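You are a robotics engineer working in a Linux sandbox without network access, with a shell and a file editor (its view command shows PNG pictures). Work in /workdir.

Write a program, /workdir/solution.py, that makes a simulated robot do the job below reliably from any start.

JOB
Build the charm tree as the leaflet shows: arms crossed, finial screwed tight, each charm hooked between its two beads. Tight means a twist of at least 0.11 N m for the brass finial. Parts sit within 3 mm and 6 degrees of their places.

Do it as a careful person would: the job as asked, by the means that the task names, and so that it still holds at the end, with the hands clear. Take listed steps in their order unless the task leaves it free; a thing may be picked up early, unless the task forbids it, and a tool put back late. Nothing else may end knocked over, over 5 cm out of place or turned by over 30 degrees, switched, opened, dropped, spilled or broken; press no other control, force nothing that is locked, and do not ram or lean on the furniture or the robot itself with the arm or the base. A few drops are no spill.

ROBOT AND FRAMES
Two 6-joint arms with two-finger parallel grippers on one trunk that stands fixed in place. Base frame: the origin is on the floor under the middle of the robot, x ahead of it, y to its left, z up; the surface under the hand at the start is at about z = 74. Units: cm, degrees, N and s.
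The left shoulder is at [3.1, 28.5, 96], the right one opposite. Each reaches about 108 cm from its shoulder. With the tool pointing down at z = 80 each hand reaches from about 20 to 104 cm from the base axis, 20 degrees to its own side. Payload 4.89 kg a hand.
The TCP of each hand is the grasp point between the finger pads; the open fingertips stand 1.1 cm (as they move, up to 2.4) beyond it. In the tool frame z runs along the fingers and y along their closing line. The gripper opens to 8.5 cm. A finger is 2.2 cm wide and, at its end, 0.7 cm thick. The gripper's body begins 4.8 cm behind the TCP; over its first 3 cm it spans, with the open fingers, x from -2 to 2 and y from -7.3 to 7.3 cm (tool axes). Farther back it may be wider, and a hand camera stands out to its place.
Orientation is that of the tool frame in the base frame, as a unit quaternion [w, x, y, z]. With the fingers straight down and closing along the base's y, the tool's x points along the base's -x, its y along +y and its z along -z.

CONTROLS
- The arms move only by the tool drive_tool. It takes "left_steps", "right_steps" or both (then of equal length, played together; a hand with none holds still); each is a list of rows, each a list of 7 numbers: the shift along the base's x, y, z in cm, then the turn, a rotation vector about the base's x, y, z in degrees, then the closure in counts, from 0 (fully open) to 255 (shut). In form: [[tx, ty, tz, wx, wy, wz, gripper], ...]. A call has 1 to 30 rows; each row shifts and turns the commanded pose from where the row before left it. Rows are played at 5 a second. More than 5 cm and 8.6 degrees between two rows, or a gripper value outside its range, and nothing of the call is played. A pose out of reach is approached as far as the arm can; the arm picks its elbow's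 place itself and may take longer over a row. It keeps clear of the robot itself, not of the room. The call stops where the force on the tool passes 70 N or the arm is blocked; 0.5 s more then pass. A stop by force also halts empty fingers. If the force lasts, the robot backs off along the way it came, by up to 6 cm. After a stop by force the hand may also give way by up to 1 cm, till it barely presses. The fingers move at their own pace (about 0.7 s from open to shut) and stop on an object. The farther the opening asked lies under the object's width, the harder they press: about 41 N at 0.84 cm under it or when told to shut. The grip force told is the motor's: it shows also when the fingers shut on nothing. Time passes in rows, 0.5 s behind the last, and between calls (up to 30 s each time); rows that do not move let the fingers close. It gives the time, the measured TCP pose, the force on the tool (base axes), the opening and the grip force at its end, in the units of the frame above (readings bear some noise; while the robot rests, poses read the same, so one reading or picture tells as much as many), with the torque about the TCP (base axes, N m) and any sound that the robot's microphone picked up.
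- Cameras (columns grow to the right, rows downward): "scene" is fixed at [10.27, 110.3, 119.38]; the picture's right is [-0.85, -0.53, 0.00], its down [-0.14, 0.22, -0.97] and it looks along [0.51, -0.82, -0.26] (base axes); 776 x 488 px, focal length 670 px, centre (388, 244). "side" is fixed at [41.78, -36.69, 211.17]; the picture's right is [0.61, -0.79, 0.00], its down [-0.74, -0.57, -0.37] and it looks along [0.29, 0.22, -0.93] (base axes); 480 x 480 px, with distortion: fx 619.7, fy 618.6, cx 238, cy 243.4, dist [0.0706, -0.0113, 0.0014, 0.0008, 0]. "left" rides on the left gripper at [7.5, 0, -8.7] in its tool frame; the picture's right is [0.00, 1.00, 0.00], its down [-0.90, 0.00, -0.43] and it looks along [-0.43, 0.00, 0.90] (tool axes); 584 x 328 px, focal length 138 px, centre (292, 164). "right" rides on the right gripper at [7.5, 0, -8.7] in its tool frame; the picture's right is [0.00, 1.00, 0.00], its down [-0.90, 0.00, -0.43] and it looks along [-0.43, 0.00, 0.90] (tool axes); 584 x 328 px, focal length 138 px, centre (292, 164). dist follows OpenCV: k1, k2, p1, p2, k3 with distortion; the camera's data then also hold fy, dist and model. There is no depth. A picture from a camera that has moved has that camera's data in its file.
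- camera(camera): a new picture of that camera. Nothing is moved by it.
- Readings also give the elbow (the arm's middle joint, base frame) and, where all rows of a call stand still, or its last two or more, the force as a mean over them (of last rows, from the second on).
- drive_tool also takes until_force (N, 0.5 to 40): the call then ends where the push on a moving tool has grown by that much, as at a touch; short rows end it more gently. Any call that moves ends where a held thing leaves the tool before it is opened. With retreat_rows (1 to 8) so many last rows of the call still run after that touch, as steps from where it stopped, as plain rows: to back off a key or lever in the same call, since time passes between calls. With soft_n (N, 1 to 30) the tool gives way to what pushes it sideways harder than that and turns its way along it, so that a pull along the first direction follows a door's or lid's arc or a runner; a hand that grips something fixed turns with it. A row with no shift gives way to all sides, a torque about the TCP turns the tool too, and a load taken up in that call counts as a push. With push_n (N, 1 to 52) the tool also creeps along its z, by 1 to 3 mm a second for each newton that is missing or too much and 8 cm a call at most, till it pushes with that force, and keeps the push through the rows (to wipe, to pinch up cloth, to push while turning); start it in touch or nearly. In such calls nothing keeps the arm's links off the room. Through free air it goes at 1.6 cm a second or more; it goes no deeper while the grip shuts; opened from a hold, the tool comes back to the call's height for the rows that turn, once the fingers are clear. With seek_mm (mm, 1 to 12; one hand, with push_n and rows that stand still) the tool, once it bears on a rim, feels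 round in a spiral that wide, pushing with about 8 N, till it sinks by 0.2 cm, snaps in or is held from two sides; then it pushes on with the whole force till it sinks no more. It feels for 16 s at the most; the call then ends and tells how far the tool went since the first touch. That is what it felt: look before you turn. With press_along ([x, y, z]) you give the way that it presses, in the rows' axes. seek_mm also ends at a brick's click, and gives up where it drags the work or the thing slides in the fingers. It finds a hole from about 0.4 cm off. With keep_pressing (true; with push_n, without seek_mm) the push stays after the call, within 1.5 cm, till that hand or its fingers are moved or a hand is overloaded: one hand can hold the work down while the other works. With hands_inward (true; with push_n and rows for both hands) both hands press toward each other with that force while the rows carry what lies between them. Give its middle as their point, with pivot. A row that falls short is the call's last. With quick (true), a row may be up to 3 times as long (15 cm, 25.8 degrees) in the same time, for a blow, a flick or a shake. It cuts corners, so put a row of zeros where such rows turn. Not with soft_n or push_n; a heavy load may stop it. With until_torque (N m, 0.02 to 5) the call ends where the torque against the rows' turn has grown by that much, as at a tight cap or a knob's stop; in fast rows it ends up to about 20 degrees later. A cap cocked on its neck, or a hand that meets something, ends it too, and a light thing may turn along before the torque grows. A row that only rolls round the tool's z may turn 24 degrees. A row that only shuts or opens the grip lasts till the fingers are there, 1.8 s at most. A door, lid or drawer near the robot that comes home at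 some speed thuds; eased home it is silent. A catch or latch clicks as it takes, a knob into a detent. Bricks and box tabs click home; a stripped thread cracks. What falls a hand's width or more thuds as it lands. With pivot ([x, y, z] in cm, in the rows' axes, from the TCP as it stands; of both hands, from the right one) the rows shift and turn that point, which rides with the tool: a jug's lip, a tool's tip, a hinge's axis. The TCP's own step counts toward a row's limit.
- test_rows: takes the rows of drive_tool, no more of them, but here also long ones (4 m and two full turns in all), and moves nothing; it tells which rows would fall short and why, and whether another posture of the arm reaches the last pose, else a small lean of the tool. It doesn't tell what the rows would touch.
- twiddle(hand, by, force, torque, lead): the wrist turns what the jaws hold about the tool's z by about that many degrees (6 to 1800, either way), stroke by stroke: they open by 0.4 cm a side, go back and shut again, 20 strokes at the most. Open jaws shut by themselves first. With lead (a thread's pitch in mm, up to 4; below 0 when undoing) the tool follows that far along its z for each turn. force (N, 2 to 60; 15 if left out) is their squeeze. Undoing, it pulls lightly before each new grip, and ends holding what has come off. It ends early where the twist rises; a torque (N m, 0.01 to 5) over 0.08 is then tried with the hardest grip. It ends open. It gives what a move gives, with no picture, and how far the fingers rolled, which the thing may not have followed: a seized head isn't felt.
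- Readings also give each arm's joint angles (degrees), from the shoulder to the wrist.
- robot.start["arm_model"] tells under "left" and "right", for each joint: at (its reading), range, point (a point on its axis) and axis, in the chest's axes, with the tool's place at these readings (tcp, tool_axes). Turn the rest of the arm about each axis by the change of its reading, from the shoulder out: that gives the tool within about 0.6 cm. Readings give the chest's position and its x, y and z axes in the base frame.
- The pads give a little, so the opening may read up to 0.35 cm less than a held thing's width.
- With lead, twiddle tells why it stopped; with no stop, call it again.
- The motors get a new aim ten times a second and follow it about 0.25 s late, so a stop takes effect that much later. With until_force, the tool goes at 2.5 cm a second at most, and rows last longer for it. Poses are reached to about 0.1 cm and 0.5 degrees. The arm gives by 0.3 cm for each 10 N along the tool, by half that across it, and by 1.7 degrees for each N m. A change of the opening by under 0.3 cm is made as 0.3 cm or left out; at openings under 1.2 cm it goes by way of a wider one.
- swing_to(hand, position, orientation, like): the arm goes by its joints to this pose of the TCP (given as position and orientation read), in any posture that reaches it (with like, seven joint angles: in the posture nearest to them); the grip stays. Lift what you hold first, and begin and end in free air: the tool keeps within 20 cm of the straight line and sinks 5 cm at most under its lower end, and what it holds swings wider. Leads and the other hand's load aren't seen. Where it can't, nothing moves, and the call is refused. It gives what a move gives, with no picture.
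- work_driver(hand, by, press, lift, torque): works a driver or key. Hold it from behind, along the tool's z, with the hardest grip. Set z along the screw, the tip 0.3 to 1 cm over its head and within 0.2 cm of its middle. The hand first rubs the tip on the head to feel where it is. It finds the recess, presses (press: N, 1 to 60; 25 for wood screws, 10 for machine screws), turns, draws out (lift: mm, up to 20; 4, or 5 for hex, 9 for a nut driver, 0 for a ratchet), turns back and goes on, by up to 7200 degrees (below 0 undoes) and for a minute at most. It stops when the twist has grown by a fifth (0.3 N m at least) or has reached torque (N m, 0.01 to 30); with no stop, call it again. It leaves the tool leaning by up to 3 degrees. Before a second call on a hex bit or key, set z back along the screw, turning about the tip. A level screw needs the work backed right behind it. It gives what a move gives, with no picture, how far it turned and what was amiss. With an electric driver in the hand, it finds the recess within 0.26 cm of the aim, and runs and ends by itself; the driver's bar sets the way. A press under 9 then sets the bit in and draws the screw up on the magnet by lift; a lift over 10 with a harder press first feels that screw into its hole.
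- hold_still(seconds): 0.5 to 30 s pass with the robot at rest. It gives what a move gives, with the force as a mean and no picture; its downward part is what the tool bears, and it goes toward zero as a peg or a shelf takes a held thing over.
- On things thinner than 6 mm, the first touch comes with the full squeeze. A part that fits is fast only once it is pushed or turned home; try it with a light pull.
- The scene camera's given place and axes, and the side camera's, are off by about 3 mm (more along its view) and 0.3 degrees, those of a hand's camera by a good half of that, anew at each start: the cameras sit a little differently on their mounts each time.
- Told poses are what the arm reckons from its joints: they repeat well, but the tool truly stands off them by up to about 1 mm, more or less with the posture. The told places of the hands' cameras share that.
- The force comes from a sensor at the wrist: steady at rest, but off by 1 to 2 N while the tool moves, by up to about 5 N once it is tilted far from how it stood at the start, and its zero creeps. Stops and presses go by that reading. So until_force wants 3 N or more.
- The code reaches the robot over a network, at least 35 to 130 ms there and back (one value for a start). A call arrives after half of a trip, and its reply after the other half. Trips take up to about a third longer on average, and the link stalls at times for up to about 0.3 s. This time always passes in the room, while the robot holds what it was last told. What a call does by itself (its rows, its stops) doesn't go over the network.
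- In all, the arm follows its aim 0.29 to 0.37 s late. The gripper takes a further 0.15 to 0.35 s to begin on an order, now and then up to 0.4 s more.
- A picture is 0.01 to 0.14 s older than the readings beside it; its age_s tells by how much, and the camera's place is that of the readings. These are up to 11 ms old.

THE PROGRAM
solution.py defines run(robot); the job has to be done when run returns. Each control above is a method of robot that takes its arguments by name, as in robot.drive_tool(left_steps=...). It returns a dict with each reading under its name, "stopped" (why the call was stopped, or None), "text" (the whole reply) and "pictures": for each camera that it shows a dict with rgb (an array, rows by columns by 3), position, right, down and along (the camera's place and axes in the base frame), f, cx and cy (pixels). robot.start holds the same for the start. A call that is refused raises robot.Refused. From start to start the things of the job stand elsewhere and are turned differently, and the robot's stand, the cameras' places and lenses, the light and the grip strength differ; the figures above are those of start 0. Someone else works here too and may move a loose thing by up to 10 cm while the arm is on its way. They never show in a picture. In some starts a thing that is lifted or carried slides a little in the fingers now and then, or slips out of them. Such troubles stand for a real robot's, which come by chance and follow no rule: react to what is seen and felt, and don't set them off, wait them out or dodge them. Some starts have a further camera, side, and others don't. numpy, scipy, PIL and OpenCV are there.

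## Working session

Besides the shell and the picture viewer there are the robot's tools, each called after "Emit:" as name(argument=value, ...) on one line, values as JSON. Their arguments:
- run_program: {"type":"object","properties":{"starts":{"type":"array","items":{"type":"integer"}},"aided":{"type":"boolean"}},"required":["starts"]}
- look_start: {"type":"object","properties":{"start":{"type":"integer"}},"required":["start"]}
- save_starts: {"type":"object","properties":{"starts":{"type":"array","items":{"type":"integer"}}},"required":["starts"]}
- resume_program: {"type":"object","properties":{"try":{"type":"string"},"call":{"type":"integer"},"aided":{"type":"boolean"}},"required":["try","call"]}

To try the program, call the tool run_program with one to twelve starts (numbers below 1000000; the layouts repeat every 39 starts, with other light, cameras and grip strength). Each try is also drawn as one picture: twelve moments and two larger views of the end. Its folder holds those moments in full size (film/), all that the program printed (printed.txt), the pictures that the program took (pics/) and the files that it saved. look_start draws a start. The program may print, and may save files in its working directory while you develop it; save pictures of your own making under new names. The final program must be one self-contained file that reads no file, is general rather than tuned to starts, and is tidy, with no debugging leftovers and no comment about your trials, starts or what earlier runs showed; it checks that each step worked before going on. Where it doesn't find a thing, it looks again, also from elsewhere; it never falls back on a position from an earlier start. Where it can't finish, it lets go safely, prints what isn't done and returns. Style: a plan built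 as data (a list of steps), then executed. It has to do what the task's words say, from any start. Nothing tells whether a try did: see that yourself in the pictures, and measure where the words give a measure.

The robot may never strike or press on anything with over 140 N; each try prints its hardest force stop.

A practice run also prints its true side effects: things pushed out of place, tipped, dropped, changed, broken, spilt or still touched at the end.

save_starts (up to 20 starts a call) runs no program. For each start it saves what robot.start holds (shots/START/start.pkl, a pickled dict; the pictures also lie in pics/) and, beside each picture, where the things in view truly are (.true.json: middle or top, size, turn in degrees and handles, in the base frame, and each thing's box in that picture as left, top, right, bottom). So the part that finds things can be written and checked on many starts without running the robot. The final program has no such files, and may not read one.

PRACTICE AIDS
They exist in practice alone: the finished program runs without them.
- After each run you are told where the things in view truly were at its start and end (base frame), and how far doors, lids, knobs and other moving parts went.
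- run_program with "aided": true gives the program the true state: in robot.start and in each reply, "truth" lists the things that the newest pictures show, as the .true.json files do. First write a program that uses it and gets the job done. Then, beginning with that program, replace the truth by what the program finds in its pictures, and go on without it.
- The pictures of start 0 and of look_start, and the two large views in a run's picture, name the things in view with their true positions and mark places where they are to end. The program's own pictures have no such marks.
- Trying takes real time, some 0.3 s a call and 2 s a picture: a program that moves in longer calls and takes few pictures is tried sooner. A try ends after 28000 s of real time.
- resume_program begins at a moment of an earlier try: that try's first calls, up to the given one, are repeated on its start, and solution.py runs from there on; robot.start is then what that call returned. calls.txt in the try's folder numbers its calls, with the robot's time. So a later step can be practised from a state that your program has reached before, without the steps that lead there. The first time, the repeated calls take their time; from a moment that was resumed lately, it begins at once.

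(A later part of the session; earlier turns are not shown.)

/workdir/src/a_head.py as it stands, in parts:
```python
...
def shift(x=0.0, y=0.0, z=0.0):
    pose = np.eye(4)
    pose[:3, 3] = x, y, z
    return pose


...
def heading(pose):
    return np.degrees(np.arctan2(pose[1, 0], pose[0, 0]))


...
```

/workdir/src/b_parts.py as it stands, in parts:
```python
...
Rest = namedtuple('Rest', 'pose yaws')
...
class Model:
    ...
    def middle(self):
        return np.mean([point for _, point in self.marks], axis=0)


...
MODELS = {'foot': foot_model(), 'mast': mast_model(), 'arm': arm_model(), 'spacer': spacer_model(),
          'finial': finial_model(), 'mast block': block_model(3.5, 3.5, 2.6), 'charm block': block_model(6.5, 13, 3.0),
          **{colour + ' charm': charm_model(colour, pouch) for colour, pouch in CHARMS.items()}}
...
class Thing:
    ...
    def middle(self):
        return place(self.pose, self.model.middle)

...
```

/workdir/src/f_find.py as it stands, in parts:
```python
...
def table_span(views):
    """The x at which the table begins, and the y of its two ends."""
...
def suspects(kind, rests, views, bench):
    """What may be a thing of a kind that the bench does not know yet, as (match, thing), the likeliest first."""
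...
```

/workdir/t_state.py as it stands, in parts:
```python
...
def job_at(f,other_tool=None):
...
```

```bash
cd /workdir && cat t_state.py && cat t_seek2.py && cat src/z_rec.py && ls runs/030_start294/*.pkl | grep -v '/v[0-9]' ; sed -n 82,100p runs/030_start294/log.txt; sed -n 228,246p runs/030_start294/log.txt
```

```text
import pickle
from dev import *
class FakeRobot:
    start={}
def job_at(f,other_tool=None):
    r=pickle.load(open(f,'rb'))
    j=Job(FakeRobot(),PLAN); things=[]
    for k,p,s in r['things']:
        t=Thing(k,p); t.seat=s; things.append(t)
    j.bench=Bench(things,r['edge']); j.site=r['site']; j.results={k:things[i] for k,i in r['results'].items()}; j.lenses=r['lenses']
    if r['held']:
        h=list(r['held'])+[None,None]; j.held=Hold(h[0],things[h[1]],Grip(h[2],h[3] if np.isscalar(h[3]) else r['width']),h[4])
    set_tool(j,r['hand'],r['tool'],r['width']); set_tool(j,other(r['hand']),PARKED[other(r['hand'])],8.5)
    v=View(r['picture'],r['tool'],r['width'])
    if r['hand'] in j.lenses: v.correct(*j.lenses[r['hand']])
    return j,v,r
def set_tool(j,h,T,w):
    j.readings[h+'_position']=T[:3,3]; j.readings[h+'_orientation']=Rotation.from_matrix(T[:3,:3]).as_quat(scalar_first=True); j.readings[h+'_grip_width']=w
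# rough guesses on the survey views of run 014
from t_state import *
from t_find import load_views
import glob,time,sys
np.set_printoptions(precision=1,suppress=True,linewidth=200)
for d in sorted(glob.glob('runs/014_start*[0-9]')):
    fs=[f for f in sorted(glob.glob(d+'/v[0-9]*.pkl')) if pickle.load(open(f,'rb'))['tag'].startswith('look_around')][-12:]
    js=[job_at(f) for f in fs]; views=[x[1] for x in js]
    tr=[t for t in pickle.load(open(d+'/truth.pkl','rb')) if t['name'] in KINDS]
    b=Bench((),*table_span(views))
    fallen=[]
    for t in tr:
        k=KINDS[t['name']]
        if t['centre'][2]<70: continue
        if k in('foot','arm') or 'block' in k: b.things.append(true_thing(t))
        else: fallen.append(t)
    for x in js[0][0].bench.things:
        if 'block' in x.kind and not b.all(x.kind): b.things.append(x)
    base=list(b.things)
    for t in fallen:
        k=KINDS[t['name']]
        # the others are known if upright
        b.things=base+[true_thing(u) for u in fallen if u is not t and u.get('tilt',0)<10]
        t0=time.time(); sus=suspects(k,[Rest(shift(z=up)@p,y) for up in (0,2.4) for p,y in MODELS[k].rests],views,b); tried=[]; rank=None
        for m,th in sus:
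            if all(norm(th.middle()-q)>2 for q in tried):
                tried.append(th.middle())
                e=norm(place(th.pose,(0,0,{'mast':11.15,'spacer':2,'finial':1.7}.get(k,-4.52)))-t['centre']) if t.get('tilt',0)<10 or 'charm' not in k else max(0,norm(th.middle()-t['centre'])-1.1)
                if e<2.5 and rank is None: rank=(len(tried),round(e,1),round(m,2))
        print(d[5:],'%-12s'%k,np.array(t['centre']),'tilt',t.get('tilt',0),'rank',rank,'of',len(tried),'%.1fs'%(time.time()-t0),flush=True)


import pickle as _pk, sys as _sys, time as _time, traceback as _tb
_n=[0]; _log=open('log.txt','w'); _calls=[0]; _t0=_time.time()
_KINDS={'round black foot':'foot','red mast':'mast','beaded arm':'arm','red spacer':'spacer','brass finial':'finial','mast block':'mast block','charm block':'charm block','yellow pouch charm':'yellow charm','red ball charm':'red charm','green pouch charm':'green charm','blue ball charm':'blue charm'}
_MID={'foot':1.8,'mast':11.15,'arm':.7,'spacer':2,'finial':1.7,'mast block':1.3,'charm block':1.5}
def _L(self,*a):
    print('%6.1f c%03d'%(self.readings['time'],_calls[0]),*a,file=_log,flush=True)
def _r(a,n=2): return '('+' '.join(('%.'+str(n)+'f')%x for x in a)+')'
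def _err(self,thing):
    ts=[t for t in (getattr(self,'truth',None) or []) if _KINDS.get(t['name'])==thing.kind]
    if not ts: return thing.kind+' no truth'
    mid=place(thing.pose,(0,0,_MID.get(thing.kind,-4.52)))
    t=min(ts,key=lambda t:norm(mid-t['centre']))
    sym={'foot':90,'mast':90,'arm':180}.get(thing.kind,360)
    return '%s err %s yaw %.1f lean %.1f/%s'%(thing.kind,_r(mid-t['centre']),0 if thing.kind in('spacer','finial') else (heading(thing.pose)-t['yaw']+sym/2)%sym-sym/2,lean(thing.pose),t.get('tilt',0))
def _look(self, hand):
    r=self.robot.camera(camera=hand); picture=r['pictures'][hand]
    f=_sys._getframe(1); tag=f.f_code.co_name+'-'+f.f_back.f_code.co_name
    _n[0]+=1
    st=[(t.kind,t.pose,t.seat) for t in self.bench.things]
    held=None if not self.held else (self.held.hand,self.bench.things.index(self.held.thing),self.held.grip.pose,self.held.grip.width,self.held.seen)
    _pk.dump(dict(picture=picture,tool=self.tool(hand),width=self.width(hand),hand=hand,truth=r.get('truth'),tag=tag,things=st,held=held,edge=self.bench.edge,lenses=self.lenses,time=self.readings['time'],
        site=self.site,results={k:self.bench.things.index(t) for k,t in self.results.items() if t in self.bench.things}),open(f'v{_n[0]:03d}.pkl','wb'))
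    self.truth=r.get('truth')
    _L(self,'look v%03d'%_n[0],hand,tag,_r(self.tool(hand)[:3,3],1),'tilt %.0f'%(180-lean(self.tool(hand))))
    view = View(picture, self.tool(hand), self.width(hand))
    return view.correct(*self.lenses[hand]) if hand in self.lenses else view
Hands.look=_look
def _wrap(cls,name,after=None,before=None):
    old=getattr(cls,name)
    def new(self,*a,**k):
        b=before(self,*a,**k) if before else None
        try: r=old(self,*a,**k)
        except Setback as e:
            _L(self,'SETBACK in',name,e); raise
        if after: after(self,b,r,*a,**k)
        return r
    setattr(cls,name,new)
def _note(self,b,r,reply):
    h=self.held.hand if self.held else None
    if r or 'sound' in reply.get('text','').lower() or 'heard' in reply.get('text','').lower():
        _L(self,'  stop:',(r or '').replace('the force on the tool changed by as much as was asked','FORCE').split('; the commanded')[0][:170],'|',[(k,v) for k,v in reply.items() if 'sound' in k or 'heard' in k], (_r(self.readings[h+'_wrist_force'],1),_r(self.held.thing.pose[:3,3]),self.width(h)) if h else '')
_wrap(Hands,'note',_note)
_wrap(Job,'locate',lambda self,b,r,group,view,spread,**k:_L(self,'  locate',len(group),'moved',_r(group[0].pose[:3,3]-b[:3,3]),_err(self,group[0]),'match %.2f'%(match(group[:1],[view],self.bench.things) or -1)),lambda self,group,*a,**k:group[0].pose)
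_wrap(Job,'gauge_grip',lambda self,b,r,view,*a:_L(self,'  gauge',_r(self.held.thing.middle()-b[0]),'turn %.1f'%step_between(inv(b[2]),inv(self.held.grip.pose))[4],'before',b[1],'after',_err(self,self.held.thing)),lambda self,view,*a:(self.held.thing.middle(),_err(self,self.held.thing),self.held.grip.pose))
for _nm in('sink','hook'): _wrap(Job,_nm,lambda self,b,r,goal,way:_L(self,'  fitted',r,_r(self.held.thing.pose[:3,3]-goal[:3,3]),'F',_r(self.readings[self.held.hand+'_wrist_force'],1)))
_wrap(Job,'take',lambda self,b,r,*a:_L(self,'  took',self.held.thing.kind,self.held.hand,self.width(self.held.hand),'F',_r(self.readings[self.held.hand+'_wrist_force'],1)))
_wrap(Job,'survey',lambda self,b,r:_L(self,'survey',len(self.bench.things),'things; tree',len(self.bench.tree()),self.bench.missing(),[t.kind for t in self.bench.things if lean(t.pose)>20]))
_wrap(Job,'study',lambda self,b,r,thing,things:_L(self,'  study',r,'seat' if thing.seat is not None else 'loose',_r(b,1),_r(thing.middle(),1),_err(self,thing),'match %.2f'%_last[0]),lambda self,thing,things:thing.middle())
_last=[0]; _fawu=find_any_way_up
def find_any_way_up(*a):
    _last[0]=_fawu(*a); return _last[0]
_wrap(Hands,'travel_to'); _wrap(Hands,'guarded'); _wrap(Job,'feel_grip'); _wrap(Job,'unload'); _wrap(Job,'aim')
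_wrap(Job,'set_down',lambda self,b,r,goals:_L(self,'  set down'))
_wrap(Job,'choose',lambda self,b,r,thing,*a,**k:_L(self,'  choose',thing.kind,k,None if r is None else '%s cost %.1f lean %.0f tilt %.0f width %.2f closing %.0f to lean %.0f'%(r.hand,r.cost,lean(r.thing.pose),180-lean(r.thing.pose@r.grip.pose),r.grip.width,angle(r.grip.pose[:3,1],(0,0,1)),lean(r.goal)),'%.1fs'%(_time.time()-b)),lambda self,*a,**k:_time.time())
_wrap(Job,'seen_in_hand',lambda self,b,r,view,guess,*a:_L(self,'  seen',_r(step_between(shift(z=-1.4)@guess,shift(z=-1.4)@r[1])),'match %.2f'%r[0],_err(self,self.held.thing)))
def _step(step):
    def act(self,s):
        _L(self,'== STEP',s.name,'real %.0f'%(_time.time()-_t0))
        try: step.action(self,s)
        except Setback as e:
            _L(self,'!! FAILED',s.name,e); raise
    return step._replace(action=act)
PLAN=[_step(s) for s in PLAN]
class _Robot:
    def __init__(s,r): s.r=r
    def __getattr__(s,k):
        v=getattr(s.r,k)
        if k in('drive_tool','twiddle','camera','hold_still','swing_to','test_rows'):
            def f(*a,**kw):
                _calls[0]+=1; r=v(*a,**kw)
                if k=='twiddle': print('   twiddle',kw,r['time'],r['stopped'],r[kw['hand']+'_position'],r['text'][-150:].replace('\n',' '),file=_log,flush=True)
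                return r
            return f
        return v
_run=run
def run(robot):
    _run(_Robot(robot)); print('real %.0f'%(_time.time()-_t0),file=_log,flush=True)
 206.1 c086 !! FAILED lower arm the arm has slipped out
 222.1 c093 look v031 right look_around-survey (71.0 -24.0 109.9) tilt 0
 224.6 c095 look v032 right look_around-survey (91.0 -16.0 108.0) tilt 15
 234.1 c099 look v033 left look_around-survey (71.0 32.0 110.0) tilt 0
 236.6 c101 look v034 left look_around-survey (93.0 34.1 108.0) tilt 20
 239.4 c103 look v035 left look_around-survey (91.0 11.9 108.0) tilt 20
 241.9 c105 look v036 left look_around-survey (72.0 6.0 110.1) tilt 0
 251.0 c107 look v037 left look_around-survey (82.0 20.1 107.9) tilt 5
 254.0 c109 look v038 left look_around-survey (84.0 52.0 108.0) tilt 5
 257.7 c111 look v039 left look_around-survey (63.0 17.9 108.1) tilt 10
 264.7 c114 look v040 right look_around-survey (78.0 -6.0 108.9) tilt 5
 268.0 c116 look v041 right look_around-survey (84.0 -42.0 108.0) tilt 5
 271.4 c118 look v042 right look_around-survey (63.0 -12.0 108.0) tilt 10
 282.4 c121 look v043 left study-new (76.5 72.9 83.1) tilt 0
 288.3 c123 look v044 left study-new (77.0 70.3 82.5) tilt 25
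 296.1 c126 look v045 left study-new (76.9 75.3 82.5) tilt 25
 296.1 c126   study False loose (76.6 72.8 77.1) (78.4 72.0 74.5) arm err (7.04 35.62 -0.21) yaw 79.2 lean 77.4/0 match 0.06
 302.4 c128 look v046 left study-new (87.5 71.5 80.8) tilt 0
 308.2 c130 look v047 left study-new (87.7 69.1 80.1) tilt 25
 709.8 c292 == STEP upper arm real 1453
 709.8 c292 !! FAILED upper arm no arm is seen that can be brought to its place
 719.0 c296 look v107 right look_around-survey (71.0 -23.9 110.0) tilt 0
 721.5 c298 look v108 right look_around-survey (91.0 -16.1 108.1) tilt 15
 730.8 c302 look v109 left look_around-survey (71.0 32.0 110.0) tilt 0
 733.4 c304 look v110 left look_around-survey (93.1 34.1 108.0) tilt 20
 735.9 c306 look v111 left look_around-survey (90.9 12.0 108.1) tilt 20
 738.4 c308 look v112 left look_around-survey (71.9 5.9 110.0) tilt 0
 746.6 c310 look v113 left look_around-survey (82.1 20.1 108.0) tilt 5
 749.6 c312 look v114 left look_around-survey (84.0 52.0 108.0) tilt 5
 753.4 c314 look v115 left look_around-survey (62.9 18.0 108.0) tilt 10
 760.4 c317 look v116 right look_around-survey (78.0 -6.0 109.0) tilt 5
 763.8 c319 look v117 right look_around-survey (84.0 -42.0 108.0) tilt 5
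 767.1 c321 look v118 right look_around-survey (62.9 -12.0 108.0) tilt 10
 778.4 c324 look v119 left study-new (80.9 71.9 80.7) tilt 0
 784.1 c326 look v120 left study-new (81.2 69.2 80.2) tilt 25
 792.0 c329 look v121 left study-new (81.1 74.3 80.2) tilt 25
 792.0 c329   study False loose (80.9 71.8 74.7) (81.6 72.6 74.8) arm err (0.94 61.90 -1.55) yaw -89.5 lean 43.8/0 match 0.06
 798.9 c331 look v122 left study-new (76.7 73.9 83.1) tilt 0
```

View /workdir/runs/030_start294/film.png

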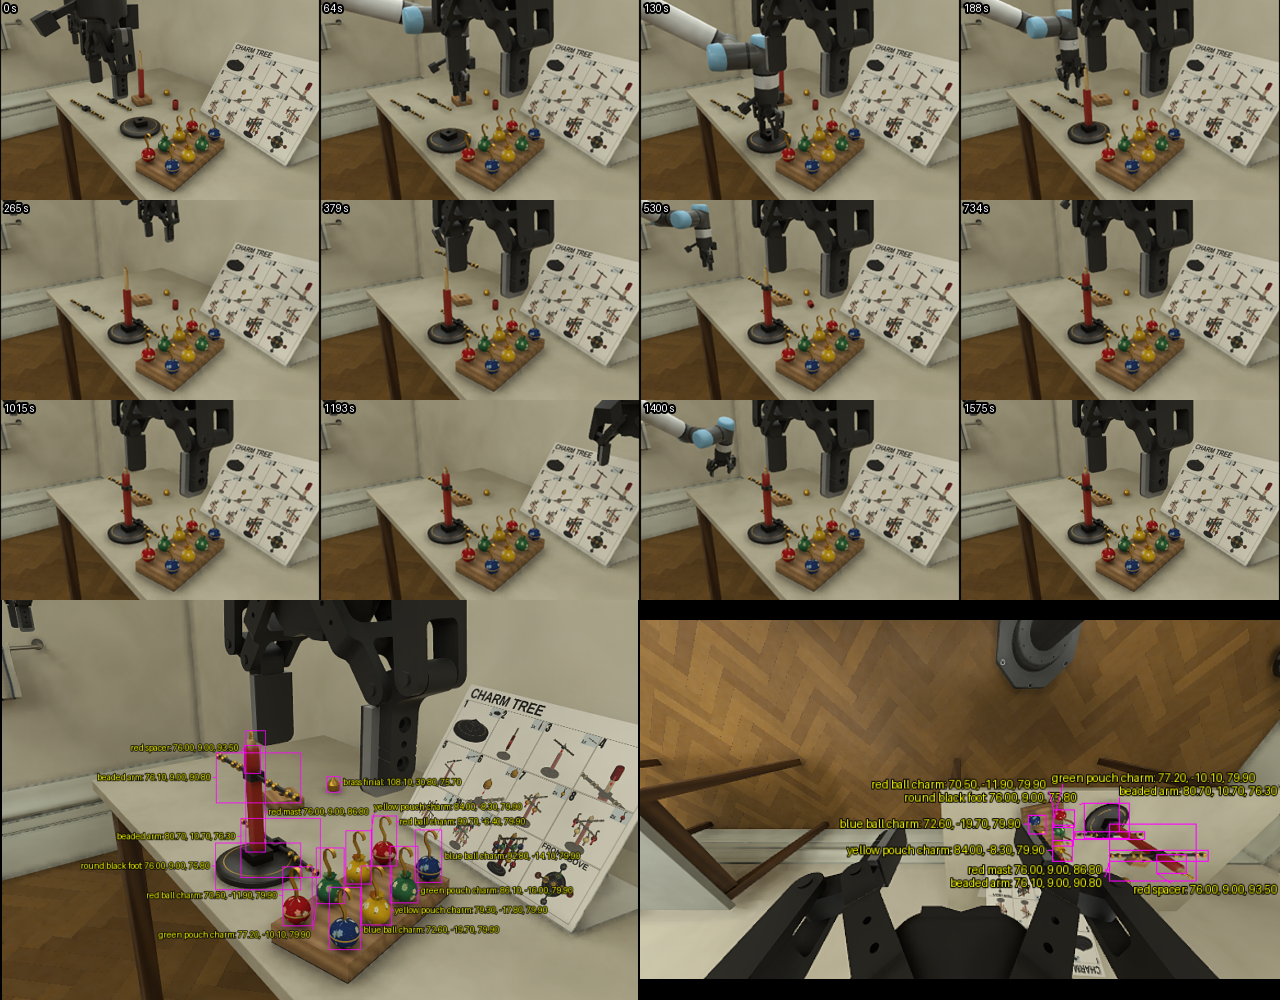

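```bash
cd /workdir && cat > t_294.py <<'E'
from t_state import *
import glob,time,sys
np.set_printoptions(precision=1,suppress=True,linewidth=200)
d='runs/030_start294'
js=[job_at(f'{d}/v{i:03d}.pkl') for i in range(107,119)]
views=[x[1] for x in js]
print('span6',table_span(views[:6]),'span12',table_span(views))
j=js[-1][0]; b=j.bench; b.ends=table_span(views[:6])[1]
print([(t.kind,t.middle()) for t in b.things])
k='arm'
for ends in (b.ends,(-60,60)):
  b.ends=ends
  for ups in ((0,2.4),(0,1.6,2.4)):
    sus=suspects(k,[Rest(shift(z=up)@p,y) for up in ups for p,y in MODELS[k].rests],views,b)
    print(ends,ups)
    for m,th in sus: print('  %.2f'%m,th.middle(),'%.0f'%heading(th.pose))
from tools import sheet
import cv2
im=np.vstack([np.hstack([js[i][2]['picture']['rgb'] for i in r]) for r in ((2,3),(4,5),(6,7))])
cv2.imwrite('v/a294.png',im[...,::-1])
E
python3 t_294.py; grep -n "rests\|Rest(" src/b_parts.py; sed -n 1,60p src/d_bench.py
```

```text
span6 (np.float64(63.75), array([-51. ,  89.5])) span12 (np.float64(63.75), array([-50.5,  89.5]))
[('foot', array([75.9,  9. , 75. ])), ('mast', array([75.9,  9. , 86.6])), ('arm', array([75.9,  9. , 90.8])), ('green charm', array([ 77.1, -10.1,  78.9])), ('green charm', array([ 86.1, -16.2,  78.9])), ('blue charm', array([ 92.9, -14.4,  78.9])), ('blue charm', array([ 72.6, -19.8,  78.9])), ('red charm', array([ 70.5, -12.1,  78.9])), ('red charm', array([90.8, -6.6, 78.9])), ('yellow charm', array([ 79.3, -17.9,  78.9])), ('yellow charm', array([84. , -8.5, 78.9])), ('charm block', array([ 81.6, -13.1,  77. ])), ('mast block', array([93.8, 29.7, 76.6])), ('finial', array([108. ,  30.7,  75.1])), ('spacer', array([75.9,  9. , 93.4]))]
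[-51.   89.5] (0, 2.4)
  0.02 [80.9 71.8 74.7] 173
  0.02 [76.7 73.8 77.1] 6
  0.02 [80.1 73.9 77.1] 7
  0.02 [77.3 77.5 74.7] 7
  0.02 [76.4 71.1 77.1] 170
  0.02 [78.3 71.8 74.7] 1
  0.02 [80.  78.3 74.7] 14
  0.02 [83.2 74.1 77.1] 7
[-51.   89.5] (0, 1.6, 2.4)
  0.02 [80.9 71.8 74.7] 173
  0.02 [76.8 74.8 76.3] 5
  0.02 [76.7 73.8 77.1] 6
  0.02 [80.1 73.9 77.1] 7
  0.02 [80.7 74.9 76.3] 6
  0.02 [77.3 77.5 74.7] 7
  0.02 [76.4 71.1 77.1] 170
  0.02 [78.3 71.8 74.7] 1
  0.02 [83.7 74.8 76.3] 6
  0.02 [79.9 69.7 76.3] -1
  0.02 [80.  78.3 74.7] 14
  0.02 [83.2 74.1 77.1] 7
(-60, 60) (0, 2.4)
  0.06 [ 79.9 -50.8  74.7] 0
  0.03 [ 77.  -51.9  74.7] 174
  0.02 [ 76.4 -50.6  77.1] 0
  0.01 [ 79.2 -50.4  77.1] 1
  0.01 [ 81.4 -53.5  77.1] 175
  0.01 [ 76.  -54.6  77.1] 1
  0.01 [ 80.2 -55.   74.7] 174
  0.01 [ 76.9 -55.7  74.7] 1
(-60, 60) (0, 1.6, 2.4)
  0.06 [ 79.9 -50.8  74.7] 0
  0.03 [ 77.  -51.9  74.7] 174
  0.02 [ 76.4 -50.6  77.1] 0
  0.02 [ 79.  -51.   76.3] 179
  0.01 [ 79.2 -50.4  77.1] 1
  0.01 [ 76.4 -51.3  76.3] 5
  0.01 [ 81.4 -53.5  77.1] 175
  0.01 [ 76.  -54.9  76.3] 2
  0.01 [ 76.  -54.6  77.1] 1
  0.01 [ 78.8 -55.2  76.3] 6
  0.01 [ 80.2 -55.   74.7] 174
  0.01 [ 76.9 -55.7  74.7] 1
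23:    rests: list             # the ways it may be found on the table, the usual one first
103:    return Rest(shift(z=height) @ turn(y=tipped) @ shift(z=-middle), yaws)
106:def from_any_side(solids, rests, low=0.3):
107:    """Grips that close level on the outline of a small part lying in one of some rests; square ones cost least."""
109:    for rest, grip in product(rests, grips_to(low, 0, AROUND, [0] + both_ways(20, 38, 52), ideal=20, cost=6)):
124:    return Model(solids, balls, marks, [Rest(np.eye(4), (0,))], SQUARE,
143:    return Model(solids, balls, marks, [Rest(shift(z=0.7), (0,)), flat], SQUARE, grips, rescues,
165:    return Model(solids, balls, marks, [Rest(np.eye(4), range(0, 180, 3))], (0, 180),
176:    return Model(solids, chain((0, 0, 1.1), (0, 0, 2.9), 1.2), marks, [Rest(np.eye(4), (0,)), *fallen], AROUND,
190:    return Model(solids, balls, marks, [Rest(np.eye(4), (0,)), *fallen], AROUND,
208:    rests = [Rest(shift(z=height), (0,)) for height in (10.4, 10.0, 13.0)] + [lying(1.9, belly, (0, 90))]
209:    return Model(solids, balls, marks, rests, (0,), grips_to(-0.9, 1.9, (90, 270), range(-30, 31, 5)),
216:                 [Rest(np.eye(4), range(0, 90 if x == y else 180, 4))])
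263:        for end, yaw, rest in product(ends, turns, self.model.rests):


# ---------------------------------------------------------------------------------------------------
# The bench: what stands where, and the choice of grips and of the tree's site
# ---------------------------------------------------------------------------------------------------

Transfer = namedtuple('Transfer', 'cost hand thing grip goal')

BULKY = ('foot', 'mast block', 'charm block')
OPEN_TO_TAKE, OPEN_TO_LEAVE = 2.0, 1.2
BACK_OFF, LIFT = 6.0, 3.2
TREE_HEIGHT = 26.5
HELD_LEEWAY = 0.25
FLIPPED, NO_WAY = 12.0, 30.0


def strain(hand, poses, width, obstacles, edge, leeway=0.0):
    """How awkward a short run of tool poses is: 0 when easy, infinite when it cannot be done."""
    angles = ARMS[hand].joints(poses)
    if np.isnan(angles).any() or abs(np.diff(angles, axis=0)).max(initial=0) > 45:
        return np.inf
    spare = ARMS[hand].room(angles, width, obstacles, edge).min()
    if spare < -leeway:
        return np.inf
    margin = np.minimum(angles - JOINT_LOW, JOINT_HIGH - angles).min(0)
    tightness = np.maximum(0, 1 - margin / JOINT_EASE)
    return 1.5 * max(0, 1 - spare) + 12 * max(0, 0.25 - spare) + 3 * tightness @ tightness


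def gripping(thing, grip):
    """The tool's pose to take a thing; one taken askew turns square as the fingers shut."""
    return thing.pose @ turn(z=grip.askew) @ grip.pose


def way_in(pose):
    return [pose @ shift(z=-back) for back in (BACK_OFF, BACK_OFF / 2, 0)]


def sinking(*heights):
    """A way down onto a goal, as shifts in the base frame."""
    return [shift(z=height) for height in heights]


def on_way(goal, offset):
    """A goal shifted by an offset, whose z is upward and whose x and y go with the goal's heading."""
    level = turn(z=heading(goal))
    return shift(*place(level, offset[:3, 3])) @ goal


SETTING = sinking(1.5, 0.6, 0)


class Bench:
    """The things seen on the table, the x of its near edge and the y of its ends."""

    def __init__(self, things=(), edge=50.0, ends=(-90.0, 90.0)):
        self.things, self.edge, self.ends = list(things), edge, ends

    def all(self, kind):
        return [thing for thing in self.things if thing.kind == kind]
```

```bash
cd /workdir && cat src/a_head.py src/b_parts.py
```

```text
"""Build the charm tree: foot, mast, crossed arms with the spacer between them, finial and eight charms.

The parts are found by fitting solid models to the pictures of the two hand cameras. Grips and paths
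are chosen against a model of the arms and of everything seen on the table. PLAN, at the end of the
file, lists the steps; each is checked before the next begins. Units are cm, degrees, N and N m.
"""
import heapq
from collections import Counter, namedtuple
from contextlib import suppress
from dataclasses import dataclass
from itertools import islice, permutations, product

import cv2
import numpy as np
from numpy.linalg import inv, norm
from scipy.sparse.csgraph import dijkstra
from scipy.spatial.distance import cdist
from scipy.spatial.transform import Rotation

TABLE = 74.0
HANDS = ('left', 'right')


def other(hand):
    return HANDS[hand == 'left']


class Setback(Exception):
    """A step did not go as meant, and has to be begun anew."""


# ---------------------------------------------------------------------------------------------------
# Poses, as 4 x 4 matrices
# ---------------------------------------------------------------------------------------------------

def shift(x=0.0, y=0.0, z=0.0):
    pose = np.eye(4)
    pose[:3, 3] = x, y, z
    return pose


def turn(x=0.0, y=0.0, z=0.0):
    """The turn by a rotation vector."""
    pose = np.eye(4)
    pose[:3, :3] = cv2.Rodrigues(np.radians([x, y, z]))[0]
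    return pose


def place(pose, points):
    """Points given in the frame of a pose, in the frame that the pose is given in."""
    return np.asarray(points) @ pose[:3, :3].T + pose[:3, 3]


def heading(pose):
    return np.degrees(np.arctan2(pose[1, 0], pose[0, 0]))


def angle(a, b):
    return np.degrees(np.arccos(np.clip(np.dot(a, b) / (norm(a) * norm(b)), -1, 1)))


def lean(pose):
    return angle(pose[:3, 2], (0, 0, 1))


def gap(a, b):
    return norm(a[:3, 3] - b[:3, 3])


def step_between(a, b):
    """The shift and the rotation vector, in base axes, that take pose a to pose b."""
    rotation = Rotation.from_matrix(b[:3, :3] @ a[:3, :3].T)
    return np.r_[b[:3, 3] - a[:3, 3], rotation.as_rotvec(degrees=True)]


def stepped(pose, step):
    """The pose after a shift and a turn about its own origin."""
    moved = turn(*step[3:]) @ pose
    moved[:3, 3] = pose[:3, 3] + step[:3]
    return moved


def line(a, b, stride, swing=7.0):
    """Poses on the straight way from a to b, without a, at most a stride and a swing apart."""
    step = step_between(a, b)
    count = int(np.ceil(max(norm(step[:3]) / stride, norm(step[3:]) / swing, 1e-6)))
    return [stepped(a, step * (k + 1) / count) for k in range(count)]


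DOWN = turn(y=180)


# ---------------------------------------------------------------------------------------------------
# The parts. Each has its z upward when it stands; its origin is at the middle of its underside,
# a charm's at the middle of its hook's loop, which opens toward x.
# ---------------------------------------------------------------------------------------------------

Solid = namedtuple('Solid', 'colour points flat')
Rest = namedtuple('Rest', 'pose yaws')
Grip = namedtuple('Grip', 'pose width cost askew', defaults=(0, 0))

FINGERTIP = 2.35
GAPS = (5.6, 11.2)
SQUARE, AROUND = range(0, 360, 90), range(0, 360, 15)
FROM_THE_SIDE = ((90, 0.75), (75, 0.5), (60, 0.3), (45, 0.1))     # tilts and insets that suit a part lying flat


@dataclass
class Model:
    solids: list            # its looks, as convex solids; flat ones are drawn under all others
    balls: np.ndarray       # the room that it takes
    marks: list             # (colour, point) pairs by which it is first spotted
    rests: list             # the ways it may be found on the table, the usual one first
    turns: tuple = (0,)     # the turns about its z that leave it the same
    grips: list = ()        # the grips with which it can be built in
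    rescues: list = ()      # further grips, only for setting it right after a fall
    stands: list = ()       # the poses over the table in which it may be let go, the best first
    flip: np.ndarray = None  # the turn end over end that leaves it the same, if there is one
    slack: float = 1.0      # how far it can slide in the fingers and still be held

    @property
    def middle(self):
        return np.mean([point for _, point in self.marks], axis=0)


def box(colour, x, y, z, flat=False):
    """A box of half sizes, or of ranges, along each axis."""
    ranges = [(-size, size) if np.isscalar(size) else size for size in (x, y, z)]
    return Solid(colour, np.array(list(product(*ranges)), float), flat)


def lathe(colour, profile, pose=np.eye(4), flat=False, sides=16):
    """A convex solid turned about z from (radius, height) pairs."""
    around = np.arange(sides) * 2 * np.pi / sides
    rings = [np.c_[r * np.cos(around), r * np.sin(around), np.full(sides, z)] for r, z in profile]
    return Solid(colour, place(pose, np.vstack(rings)), flat)


def band(colour, path, thickness, width):
    """A strip bent along a path of (x, z) points, as a list of solids."""
    solids = []
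    for a, b in zip(np.array(path[:-1]), np.array(path[1:])):
        side = np.array([a[1] - b[1], b[0] - a[0]]) * thickness / 2 / norm(b - a)
        corners = [(x, y * width / 2, z) for x, z in (a + side, a - side, b + side, b - side) for y in (-1, 1)]
        solids.append(Solid(colour, np.array(corners), False))
    return solids


def chain(start, end, radius, spacing=None):
    """Balls (x, y, z, radius) in a row, which stand for a shape when room is checked."""
    count = int(np.ceil(norm(np.subtract(end, start)) / (spacing or 1.2 * radius))) + 1
    return np.c_[np.linspace(start, end, count), np.full(count, radius)]


def ring(reach, height, radius, count):
    around = (np.arange(count) + 0.5) * 2 * np.pi / count
    return np.c_[reach * np.cos(around), reach * np.sin(around), np.full(count, height), np.full(count, radius)]


def slab(x, y, height):
    """Balls that fill a block, and small ones along its upper and upright edges."""
    r = height / 2
    chains = [chain((u, r - y, r), (u, y - r, r), r, 2.2) for u in np.linspace(r - x, x - r, int(x) - 1)]
    corners = np.multiply([(1, 1, 1), (1, -1, 1), (-1, -1, 1), (-1, 1, 1)], np.subtract((x, y, height), 0.4))
    for k, corner in enumerate(corners):
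        chains += [chain(corner, end, 0.55, 1.1)[1:] for end in (corners[k - 1], (*corner[:2], 0.6))]
    return np.vstack(chains)


def grips_at(height, width, yaws, tilts, inset, ideal=0, cost=0):
    """Grips on a part's axis, tilted about the closing line; a tilt over 0 brings the camera low.

    The middle of the fingertips lies inset beyond the point of the axis at the given height.
    """
    return [Grip(shift(z=height) @ turn(z=yaw) @ turn(y=-tilt) @ DOWN @ shift(z=inset - FINGERTIP), width,
                 cost + abs(abs(tilt) - ideal) / 30) for yaw, tilt in product(yaws, tilts)]


def grips_to(low, width, yaws, tilts, inset=0.85, **liking):
    """Grips in which the pads reach down to the height low."""
    slopes = np.radians(np.abs(tilts))
    heights = low + inset * np.cos(slopes) + 1.1 * np.sin(slopes)
    return [grip for height, tilt in zip(heights, tilts)
            for grip in grips_at(height, width, yaws, [tilt], inset, **liking)]


def both_ways(*tilts):
    return [side * tilt for tilt in tilts for side in (1, -1)]


def lying(height, middle, yaws, tipped=90):
    """The rest of a part on its side, with the given point of its axis over the origin."""
    return Rest(shift(z=height) @ turn(y=tipped) @ shift(z=-middle), yaws)


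def from_any_side(solids, rests, low=0.3):
    """Grips that close level on the outline of a small part lying in one of some rests; square ones cost least."""
    grips = []
    for rest, grip in product(rests, grips_to(low, 0, AROUND, [0] + both_ways(20, 38, 52), ideal=20, cost=6)):
        outline, closing = place(rest.pose, np.vstack([solid.points for solid in solids])), grip.pose[:3, 1]
        across = outline[outline[:, 2] > low] @ closing
        pose = inv(rest.pose) @ grip.pose @ shift(y=(across.min() + across.max()) / 2)
        grips.append(Grip(pose, np.ptp(across), grip.cost + 4 * abs(closing[0] * closing[1])))
    return grips


def foot_model():
    solids = [lathe('dark', [(7.2, 0), (7.2, 1.0), (6.2, 1.6)], flat=True, sides=40),
              lathe('gold', [(5.95, 1.61)], flat=True, sides=40),
              lathe('dark', [(5.65, 1.62)], flat=True, sides=40),
              box('dark', 2, 2, (1.6, 3.6), flat=True)]
    balls = np.vstack([ring(6.4, 0.8, 0.85, 32), ring(4.2, 0.7, 0.95, 12), ring(1.4, 2.5, 1.15, 4)])
    marks = [('dark', (x, y, 1.0)) for x, y, _, _ in np.vstack([ring(6.5, 0, 0, 12), ring(3.5, 0, 0, 6)])]
    return Model(solids, balls, marks, [Rest(np.eye(4), (0,))], SQUARE,
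                 grips_to(2.0, 4.0, SQUARE, [0] + both_ways(20, 35)), stands=[np.eye(4)])


def mast_model():
    shaft, post = np.linspace(1.9, 14.4, 5), np.linspace(14.4, 21.05, 6)
    solids = [box('wood', 0.7, 0.7, (0, 1.8), flat=True), lathe('gold', [(0.3, 21.05), (0.3, 22.3)], sides=8)]
    solids += [box('red', 1, 1, ends) for ends in zip(shaft, shaft[1:])]
    solids += [box('wood', 0.5, 0.5, ends) for ends in zip(post, post[1:])]
    balls = np.vstack([chain((0, 0, 1.0), (0, 0, 13.3), 1.1), chain((0, 0, 14.8), (0, 0, 21.7), 0.6)])
    marks = [('red', (0, 0, z)) for z in np.linspace(2.5, 14, 8)] + [('wood', (0, 0, z)) for z in (16, 18, 20)]
    grips = [grip for low in (7.5, 9.5) for grip in grips_to(low, 2.0, SQUARE, (50, 60, 70, 80), 1.9, ideal=45)]
    grips += [grip._replace(askew=askew, cost=grip.cost + abs(askew) / 12) for askew in [0] + both_ways(10, 17)
              for grip in grips_to(9.0, 2.0, SQUARE, (55, 62, 70), ideal=60, cost=2)]
    grips += [grip for tilt, inset in FROM_THE_SIDE
              for grip in grips_at(9.5, 2.0, SQUARE, both_ways(tilt), inset, 75, 4)]
    rescues = [grip for height, (tilt, inset) in product((3.5, 6.5, 9.5, 12.5), FROM_THE_SIDE)
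               for grip in grips_at(height, 2.0, SQUARE, both_ways(tilt, 180 - tilt), inset, 90, 5)]
    flat = lying(1.0, 10, range(0, 360, 6))
    return Model(solids, balls, marks, [Rest(shift(z=0.7), (0,)), flat], SQUARE, grips, rescues,
                 [shift(z=height) @ flat.pose @ turn(z=yaw) for height in (0, 1.5) for yaw in SQUARE], slack=5.0)


def arm_model():
    solids = [box('dark', 1.3, 1.3, (0, 1.4))]
    beads = [middle + side for middle in GAPS for side in (-0.9, 0.9)]
    for way in (-90, 90):
        axis = shift(z=0.7) @ turn(y=way)
        solids += [lathe('gold', [(0.45, b - 0.45), (0.65, b - 0.15), (0.65, b + 0.15), (0.45, b + 0.45)], axis)
                   for b in beads]
        solids += [lathe('dark', [(0.4, start), (0.4, end - 0.45)], axis)
                   for start, end in zip([1.3] + [b + 0.45 for b in beads], beads)]
    balls = np.vstack([chain((-12, 0, 0.7), (12, 0, 0.7), 0.62, 0.9), ring(0.9, 0.7, 0.7, 4)])
    marks = [('gold', (side * b, 0, 0.7)) for b in beads for side in (-1, 1)]
    marks += [('dark', (side * x, y, 0.7)) for side in (-1, 1)
              for x, y in ((0.8, 0.8), (0.8, -0.8), (2.2, 0), (3.4, 0), (8.4, 0))]
    rescues = grips_to(0.6, 2.6, (0, 180), [0] + both_ways(20, 35), cost=3)
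    rescues += [Grip(shift(along, 0, 0.7) @ turn(x=roll) @ grip.pose, grip.width, 4 + abs(along) / 3 + abs(roll) / 90)
                for along, roll in product(both_ways(2.8, 8.4), range(-75, 76, 15))
                for grip in grips_at(0, 0.8, (0, 180), [0] + both_ways(25), 0.5)]
    stands = [np.eye(4)] + [shift(z=1.7) @ turn(x=roll) @ shift(z=-0.7) for roll in both_ways(20, 40)]
    return Model(solids, balls, marks, [Rest(np.eye(4), range(0, 180, 3))], (0, 180),
                 grips_to(0.2, 2.6, (0, 180), [0] + both_ways(20, 35)), rescues, stands, shift(z=1.4) @ DOWN)


def spacer_model():
    solids = [lathe('red', [(1.0, 0), (1.2, 0.25), (1.2, 3.75), (1.0, 4.0)])]
    marks = [('red', (0, 0, z)) for z in (0.4, 1.4, 2.6, 3.4)]
    grips = grips_to(1.0, 2.4, AROUND, [0, -50, -60, -70] + both_ways(20, 35), 1.1)
    grips += [grip for tilt, inset in FROM_THE_SIDE
              for grip in grips_at(2.4, 2.4, (0, 180), both_ways(tilt), inset + 0.2, 60, 3)]
    fallen = [lying(1.2, 2, range(0, 180, 15))]
    return Model(solids, chain((0, 0, 1.1), (0, 0, 2.9), 1.2), marks, [Rest(np.eye(4), (0,)), *fallen], AROUND,
                 grips, from_any_side(solids, fallen), [np.eye(4)], shift(z=4) @ DOWN, 2.5)


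def finial_model():
    solids = [lathe('gold', [(1.1, 0), (1.42, 0.3), (1.48, 0.6), (1.49, 1.55), (1.2, 2.1), (0.52, 2.7)], sides=24),
              lathe('gold', [(0.52, 2.7), (0.05, 3.4)], sides=8)]
    balls = np.array([(0, 0, 1.2, 1.45), (0, 0, 2.8, 0.5)])
    marks = [('gold', (x, y, z)) for x, y, z, _ in ring(0.8, 0.8, 0, 4)] + [('gold', (0, 0, 2.3))]
    grips = grips_to(0.25, 2.95, AROUND, [0, -50, -60, -70] + both_ways(20, 35))
    grips += grips_at(1.1, 2.95, (0, 180), both_ways(70, 80, 90, 100), 0.7, 80, 3)
    fallen = [lying(height, 1.35, range(0, 360, 30), tipped) for height, tipped in ((1.48, 85), (1.32, 128))]
    rescues = grips_at(1.1, 2.95, (0, 180), both_ways(115, 130, 145, 160, 175), 0.7, 130, 5)
    rescues += from_any_side(solids, fallen)
    return Model(solids, balls, marks, [Rest(np.eye(4), (0,)), *fallen], AROUND,
                 grips, rescues, [np.eye(4)] + [shift(z=0.55) @ turn(y=tilt) for tilt in both_ways(30)])


def charm_model(colour, pouch):
    loop = [(-0.87 * np.cos(a), 0.87 * np.sin(a)) for a in np.linspace(0, np.pi, 6)]
    solids = band('gold', [(0, -3.5), (0, -2.6), (-0.87, -1.15)] + loop + [(0.87, -0.3)], 0.2, 0.7)
    solids += [lathe('red', [(0.62, -10.0), (0.42, -7.5)], flat=True, sides=8)]
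    if pouch:
        solids += [lathe(colour, [(0.8, -7.6), (1.6, -7.1), (2.0, -6.1), (1.75, -5.1), (0.7, -3.9)]),
                   lathe(colour, [(0.7, -3.9), (1.05, -3.2)])]
    else:
        up = np.linspace(-1.35, 1.35, 8)
        solids += [lathe(colour, zip(1.9 * np.cos(up), 1.9 * np.sin(up) - 5.5))]
    belly, girth = (-5.9, 4.0) if pouch else (-5.5, 3.8)
    balls = np.vstack([[(0, 0, 0, 0.95), (-0.4, 0, -1.7, 0.6), (0, 0, -3.2, 0.9), (0, 0, belly, girth / 2)],
                       chain((0, 0, -9.4), (0, 0, -8.2), 0.6)])
    marks = [(colour, (x, y, z)) for x, y, z, _ in ring(1.1, -5.7, 0, 6)] + [(colour, (0, 0, -4.6))]
    rests = [Rest(shift(z=height), (0,)) for height in (10.4, 10.0, 13.0)] + [lying(1.9, belly, (0, 90))]
    return Model(solids, balls, marks, rests, (0,), grips_to(-0.9, 1.9, (90, 270), range(-30, 31, 5)),
                 stands=[shift(z=10.0)])


def block_model(x, y, height):
    marks = [('wood', (u, v, height)) for u, v in product((0.6 - x, 0, x - 0.6), np.linspace(0.6 - y, y - 0.6, 5))]
    return Model([box('wood', x, y, (0, height), flat=True)], slab(x, y, height), marks,
                 [Rest(np.eye(4), range(0, 90 if x == y else 180, 4))])


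CHARMS = {'yellow': True, 'red': False, 'green': True, 'blue': False}
MODELS = {'foot': foot_model(), 'mast': mast_model(), 'arm': arm_model(), 'spacer': spacer_model(),
          'finial': finial_model(), 'mast block': block_model(3.5, 3.5, 2.6), 'charm block': block_model(6.5, 13, 3.0),
          **{colour + ' charm': charm_model(colour, pouch) for colour, pouch in CHARMS.items()}}
STOCK = {'foot': 1, 'mast': 1, **{colour + ' charm': 2 for colour in ('green', 'blue', 'red', 'yellow')},
         'arm': 2, 'charm block': 1, 'mast block': 1, 'spacer': 1, 'finial': 1}


class Thing:
    """A part or block that has been seen; seat is its pose on the tree once it is built in."""

    def __init__(self, kind, pose, seat=None):
        self.kind, self.model, self.pose, self.seat = kind, MODELS[kind], pose, seat

    def balls(self, pose=None):
        balls = self.model.balls
        return np.c_[place(self.pose if pose is None else pose, balls[:, :3]), balls[:, 3]]

    def middle(self):
        return place(self.pose, self.model.middle)

    def rescues(self):
        """Grips for setting it right after a fall; a charm is then taken by its round body, from any side."""
        if not self.kind.endswith('charm'):
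            return self.model.rescues
        *belly, radius = max(self.balls(), key=lambda ball: ball[3])
        level = inv(self.pose) @ shift(*belly) @ turn(z=heading(self.pose @ turn(y=90)))
        pivot, grips = shift(z=FINGERTIP - 0.9), []
        for grip in grips_at(0, 2 * radius, AROUND, [0] + both_ways(15, 30, 45, 60, 72), 0.9, 30, 2):
            for roll in (0, 12, -12):
                pose = level @ grip.pose @ pivot @ turn(x=roll) @ inv(pivot)
                if abs(pose[2, 1]) < 0.55:
                    grips.append(Grip(pose, grip.width, grip.cost + abs(roll) / 10 + 2 * abs(pose[2, 1])))
        return grips

    def unlikeness(self, a, b):
        """How far its shape in one pose stands off its shape in another."""
        return cdist(self.balls(a), self.balls(b)).min(1).max()

    def settle(self, within):
        """Of the poses in which it looks the same, take the one nearest to a rest; that very rest if it is near."""
        turns = range(360) if self.model.turns is AROUND else self.model.turns
        ends = [np.eye(4)] + [self.model.flip] * (self.model.flip is not None)
        options = []
        for end, yaw, rest in product(ends, turns, self.model.rests):
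            pose = self.pose @ end @ turn(z=yaw)
            ground = pose @ inv(rest.pose)
            level = shift(*ground[:2, 3], TABLE) @ turn(z=heading(ground)) @ rest.pose
            options.append((lean(ground) + abs(ground[2, 3] - TABLE), pose, level))
        _, pose, level = min(options, key=lambda option: option[0])
        self.pose = level if self.unlikeness(pose, level) < within else pose
```

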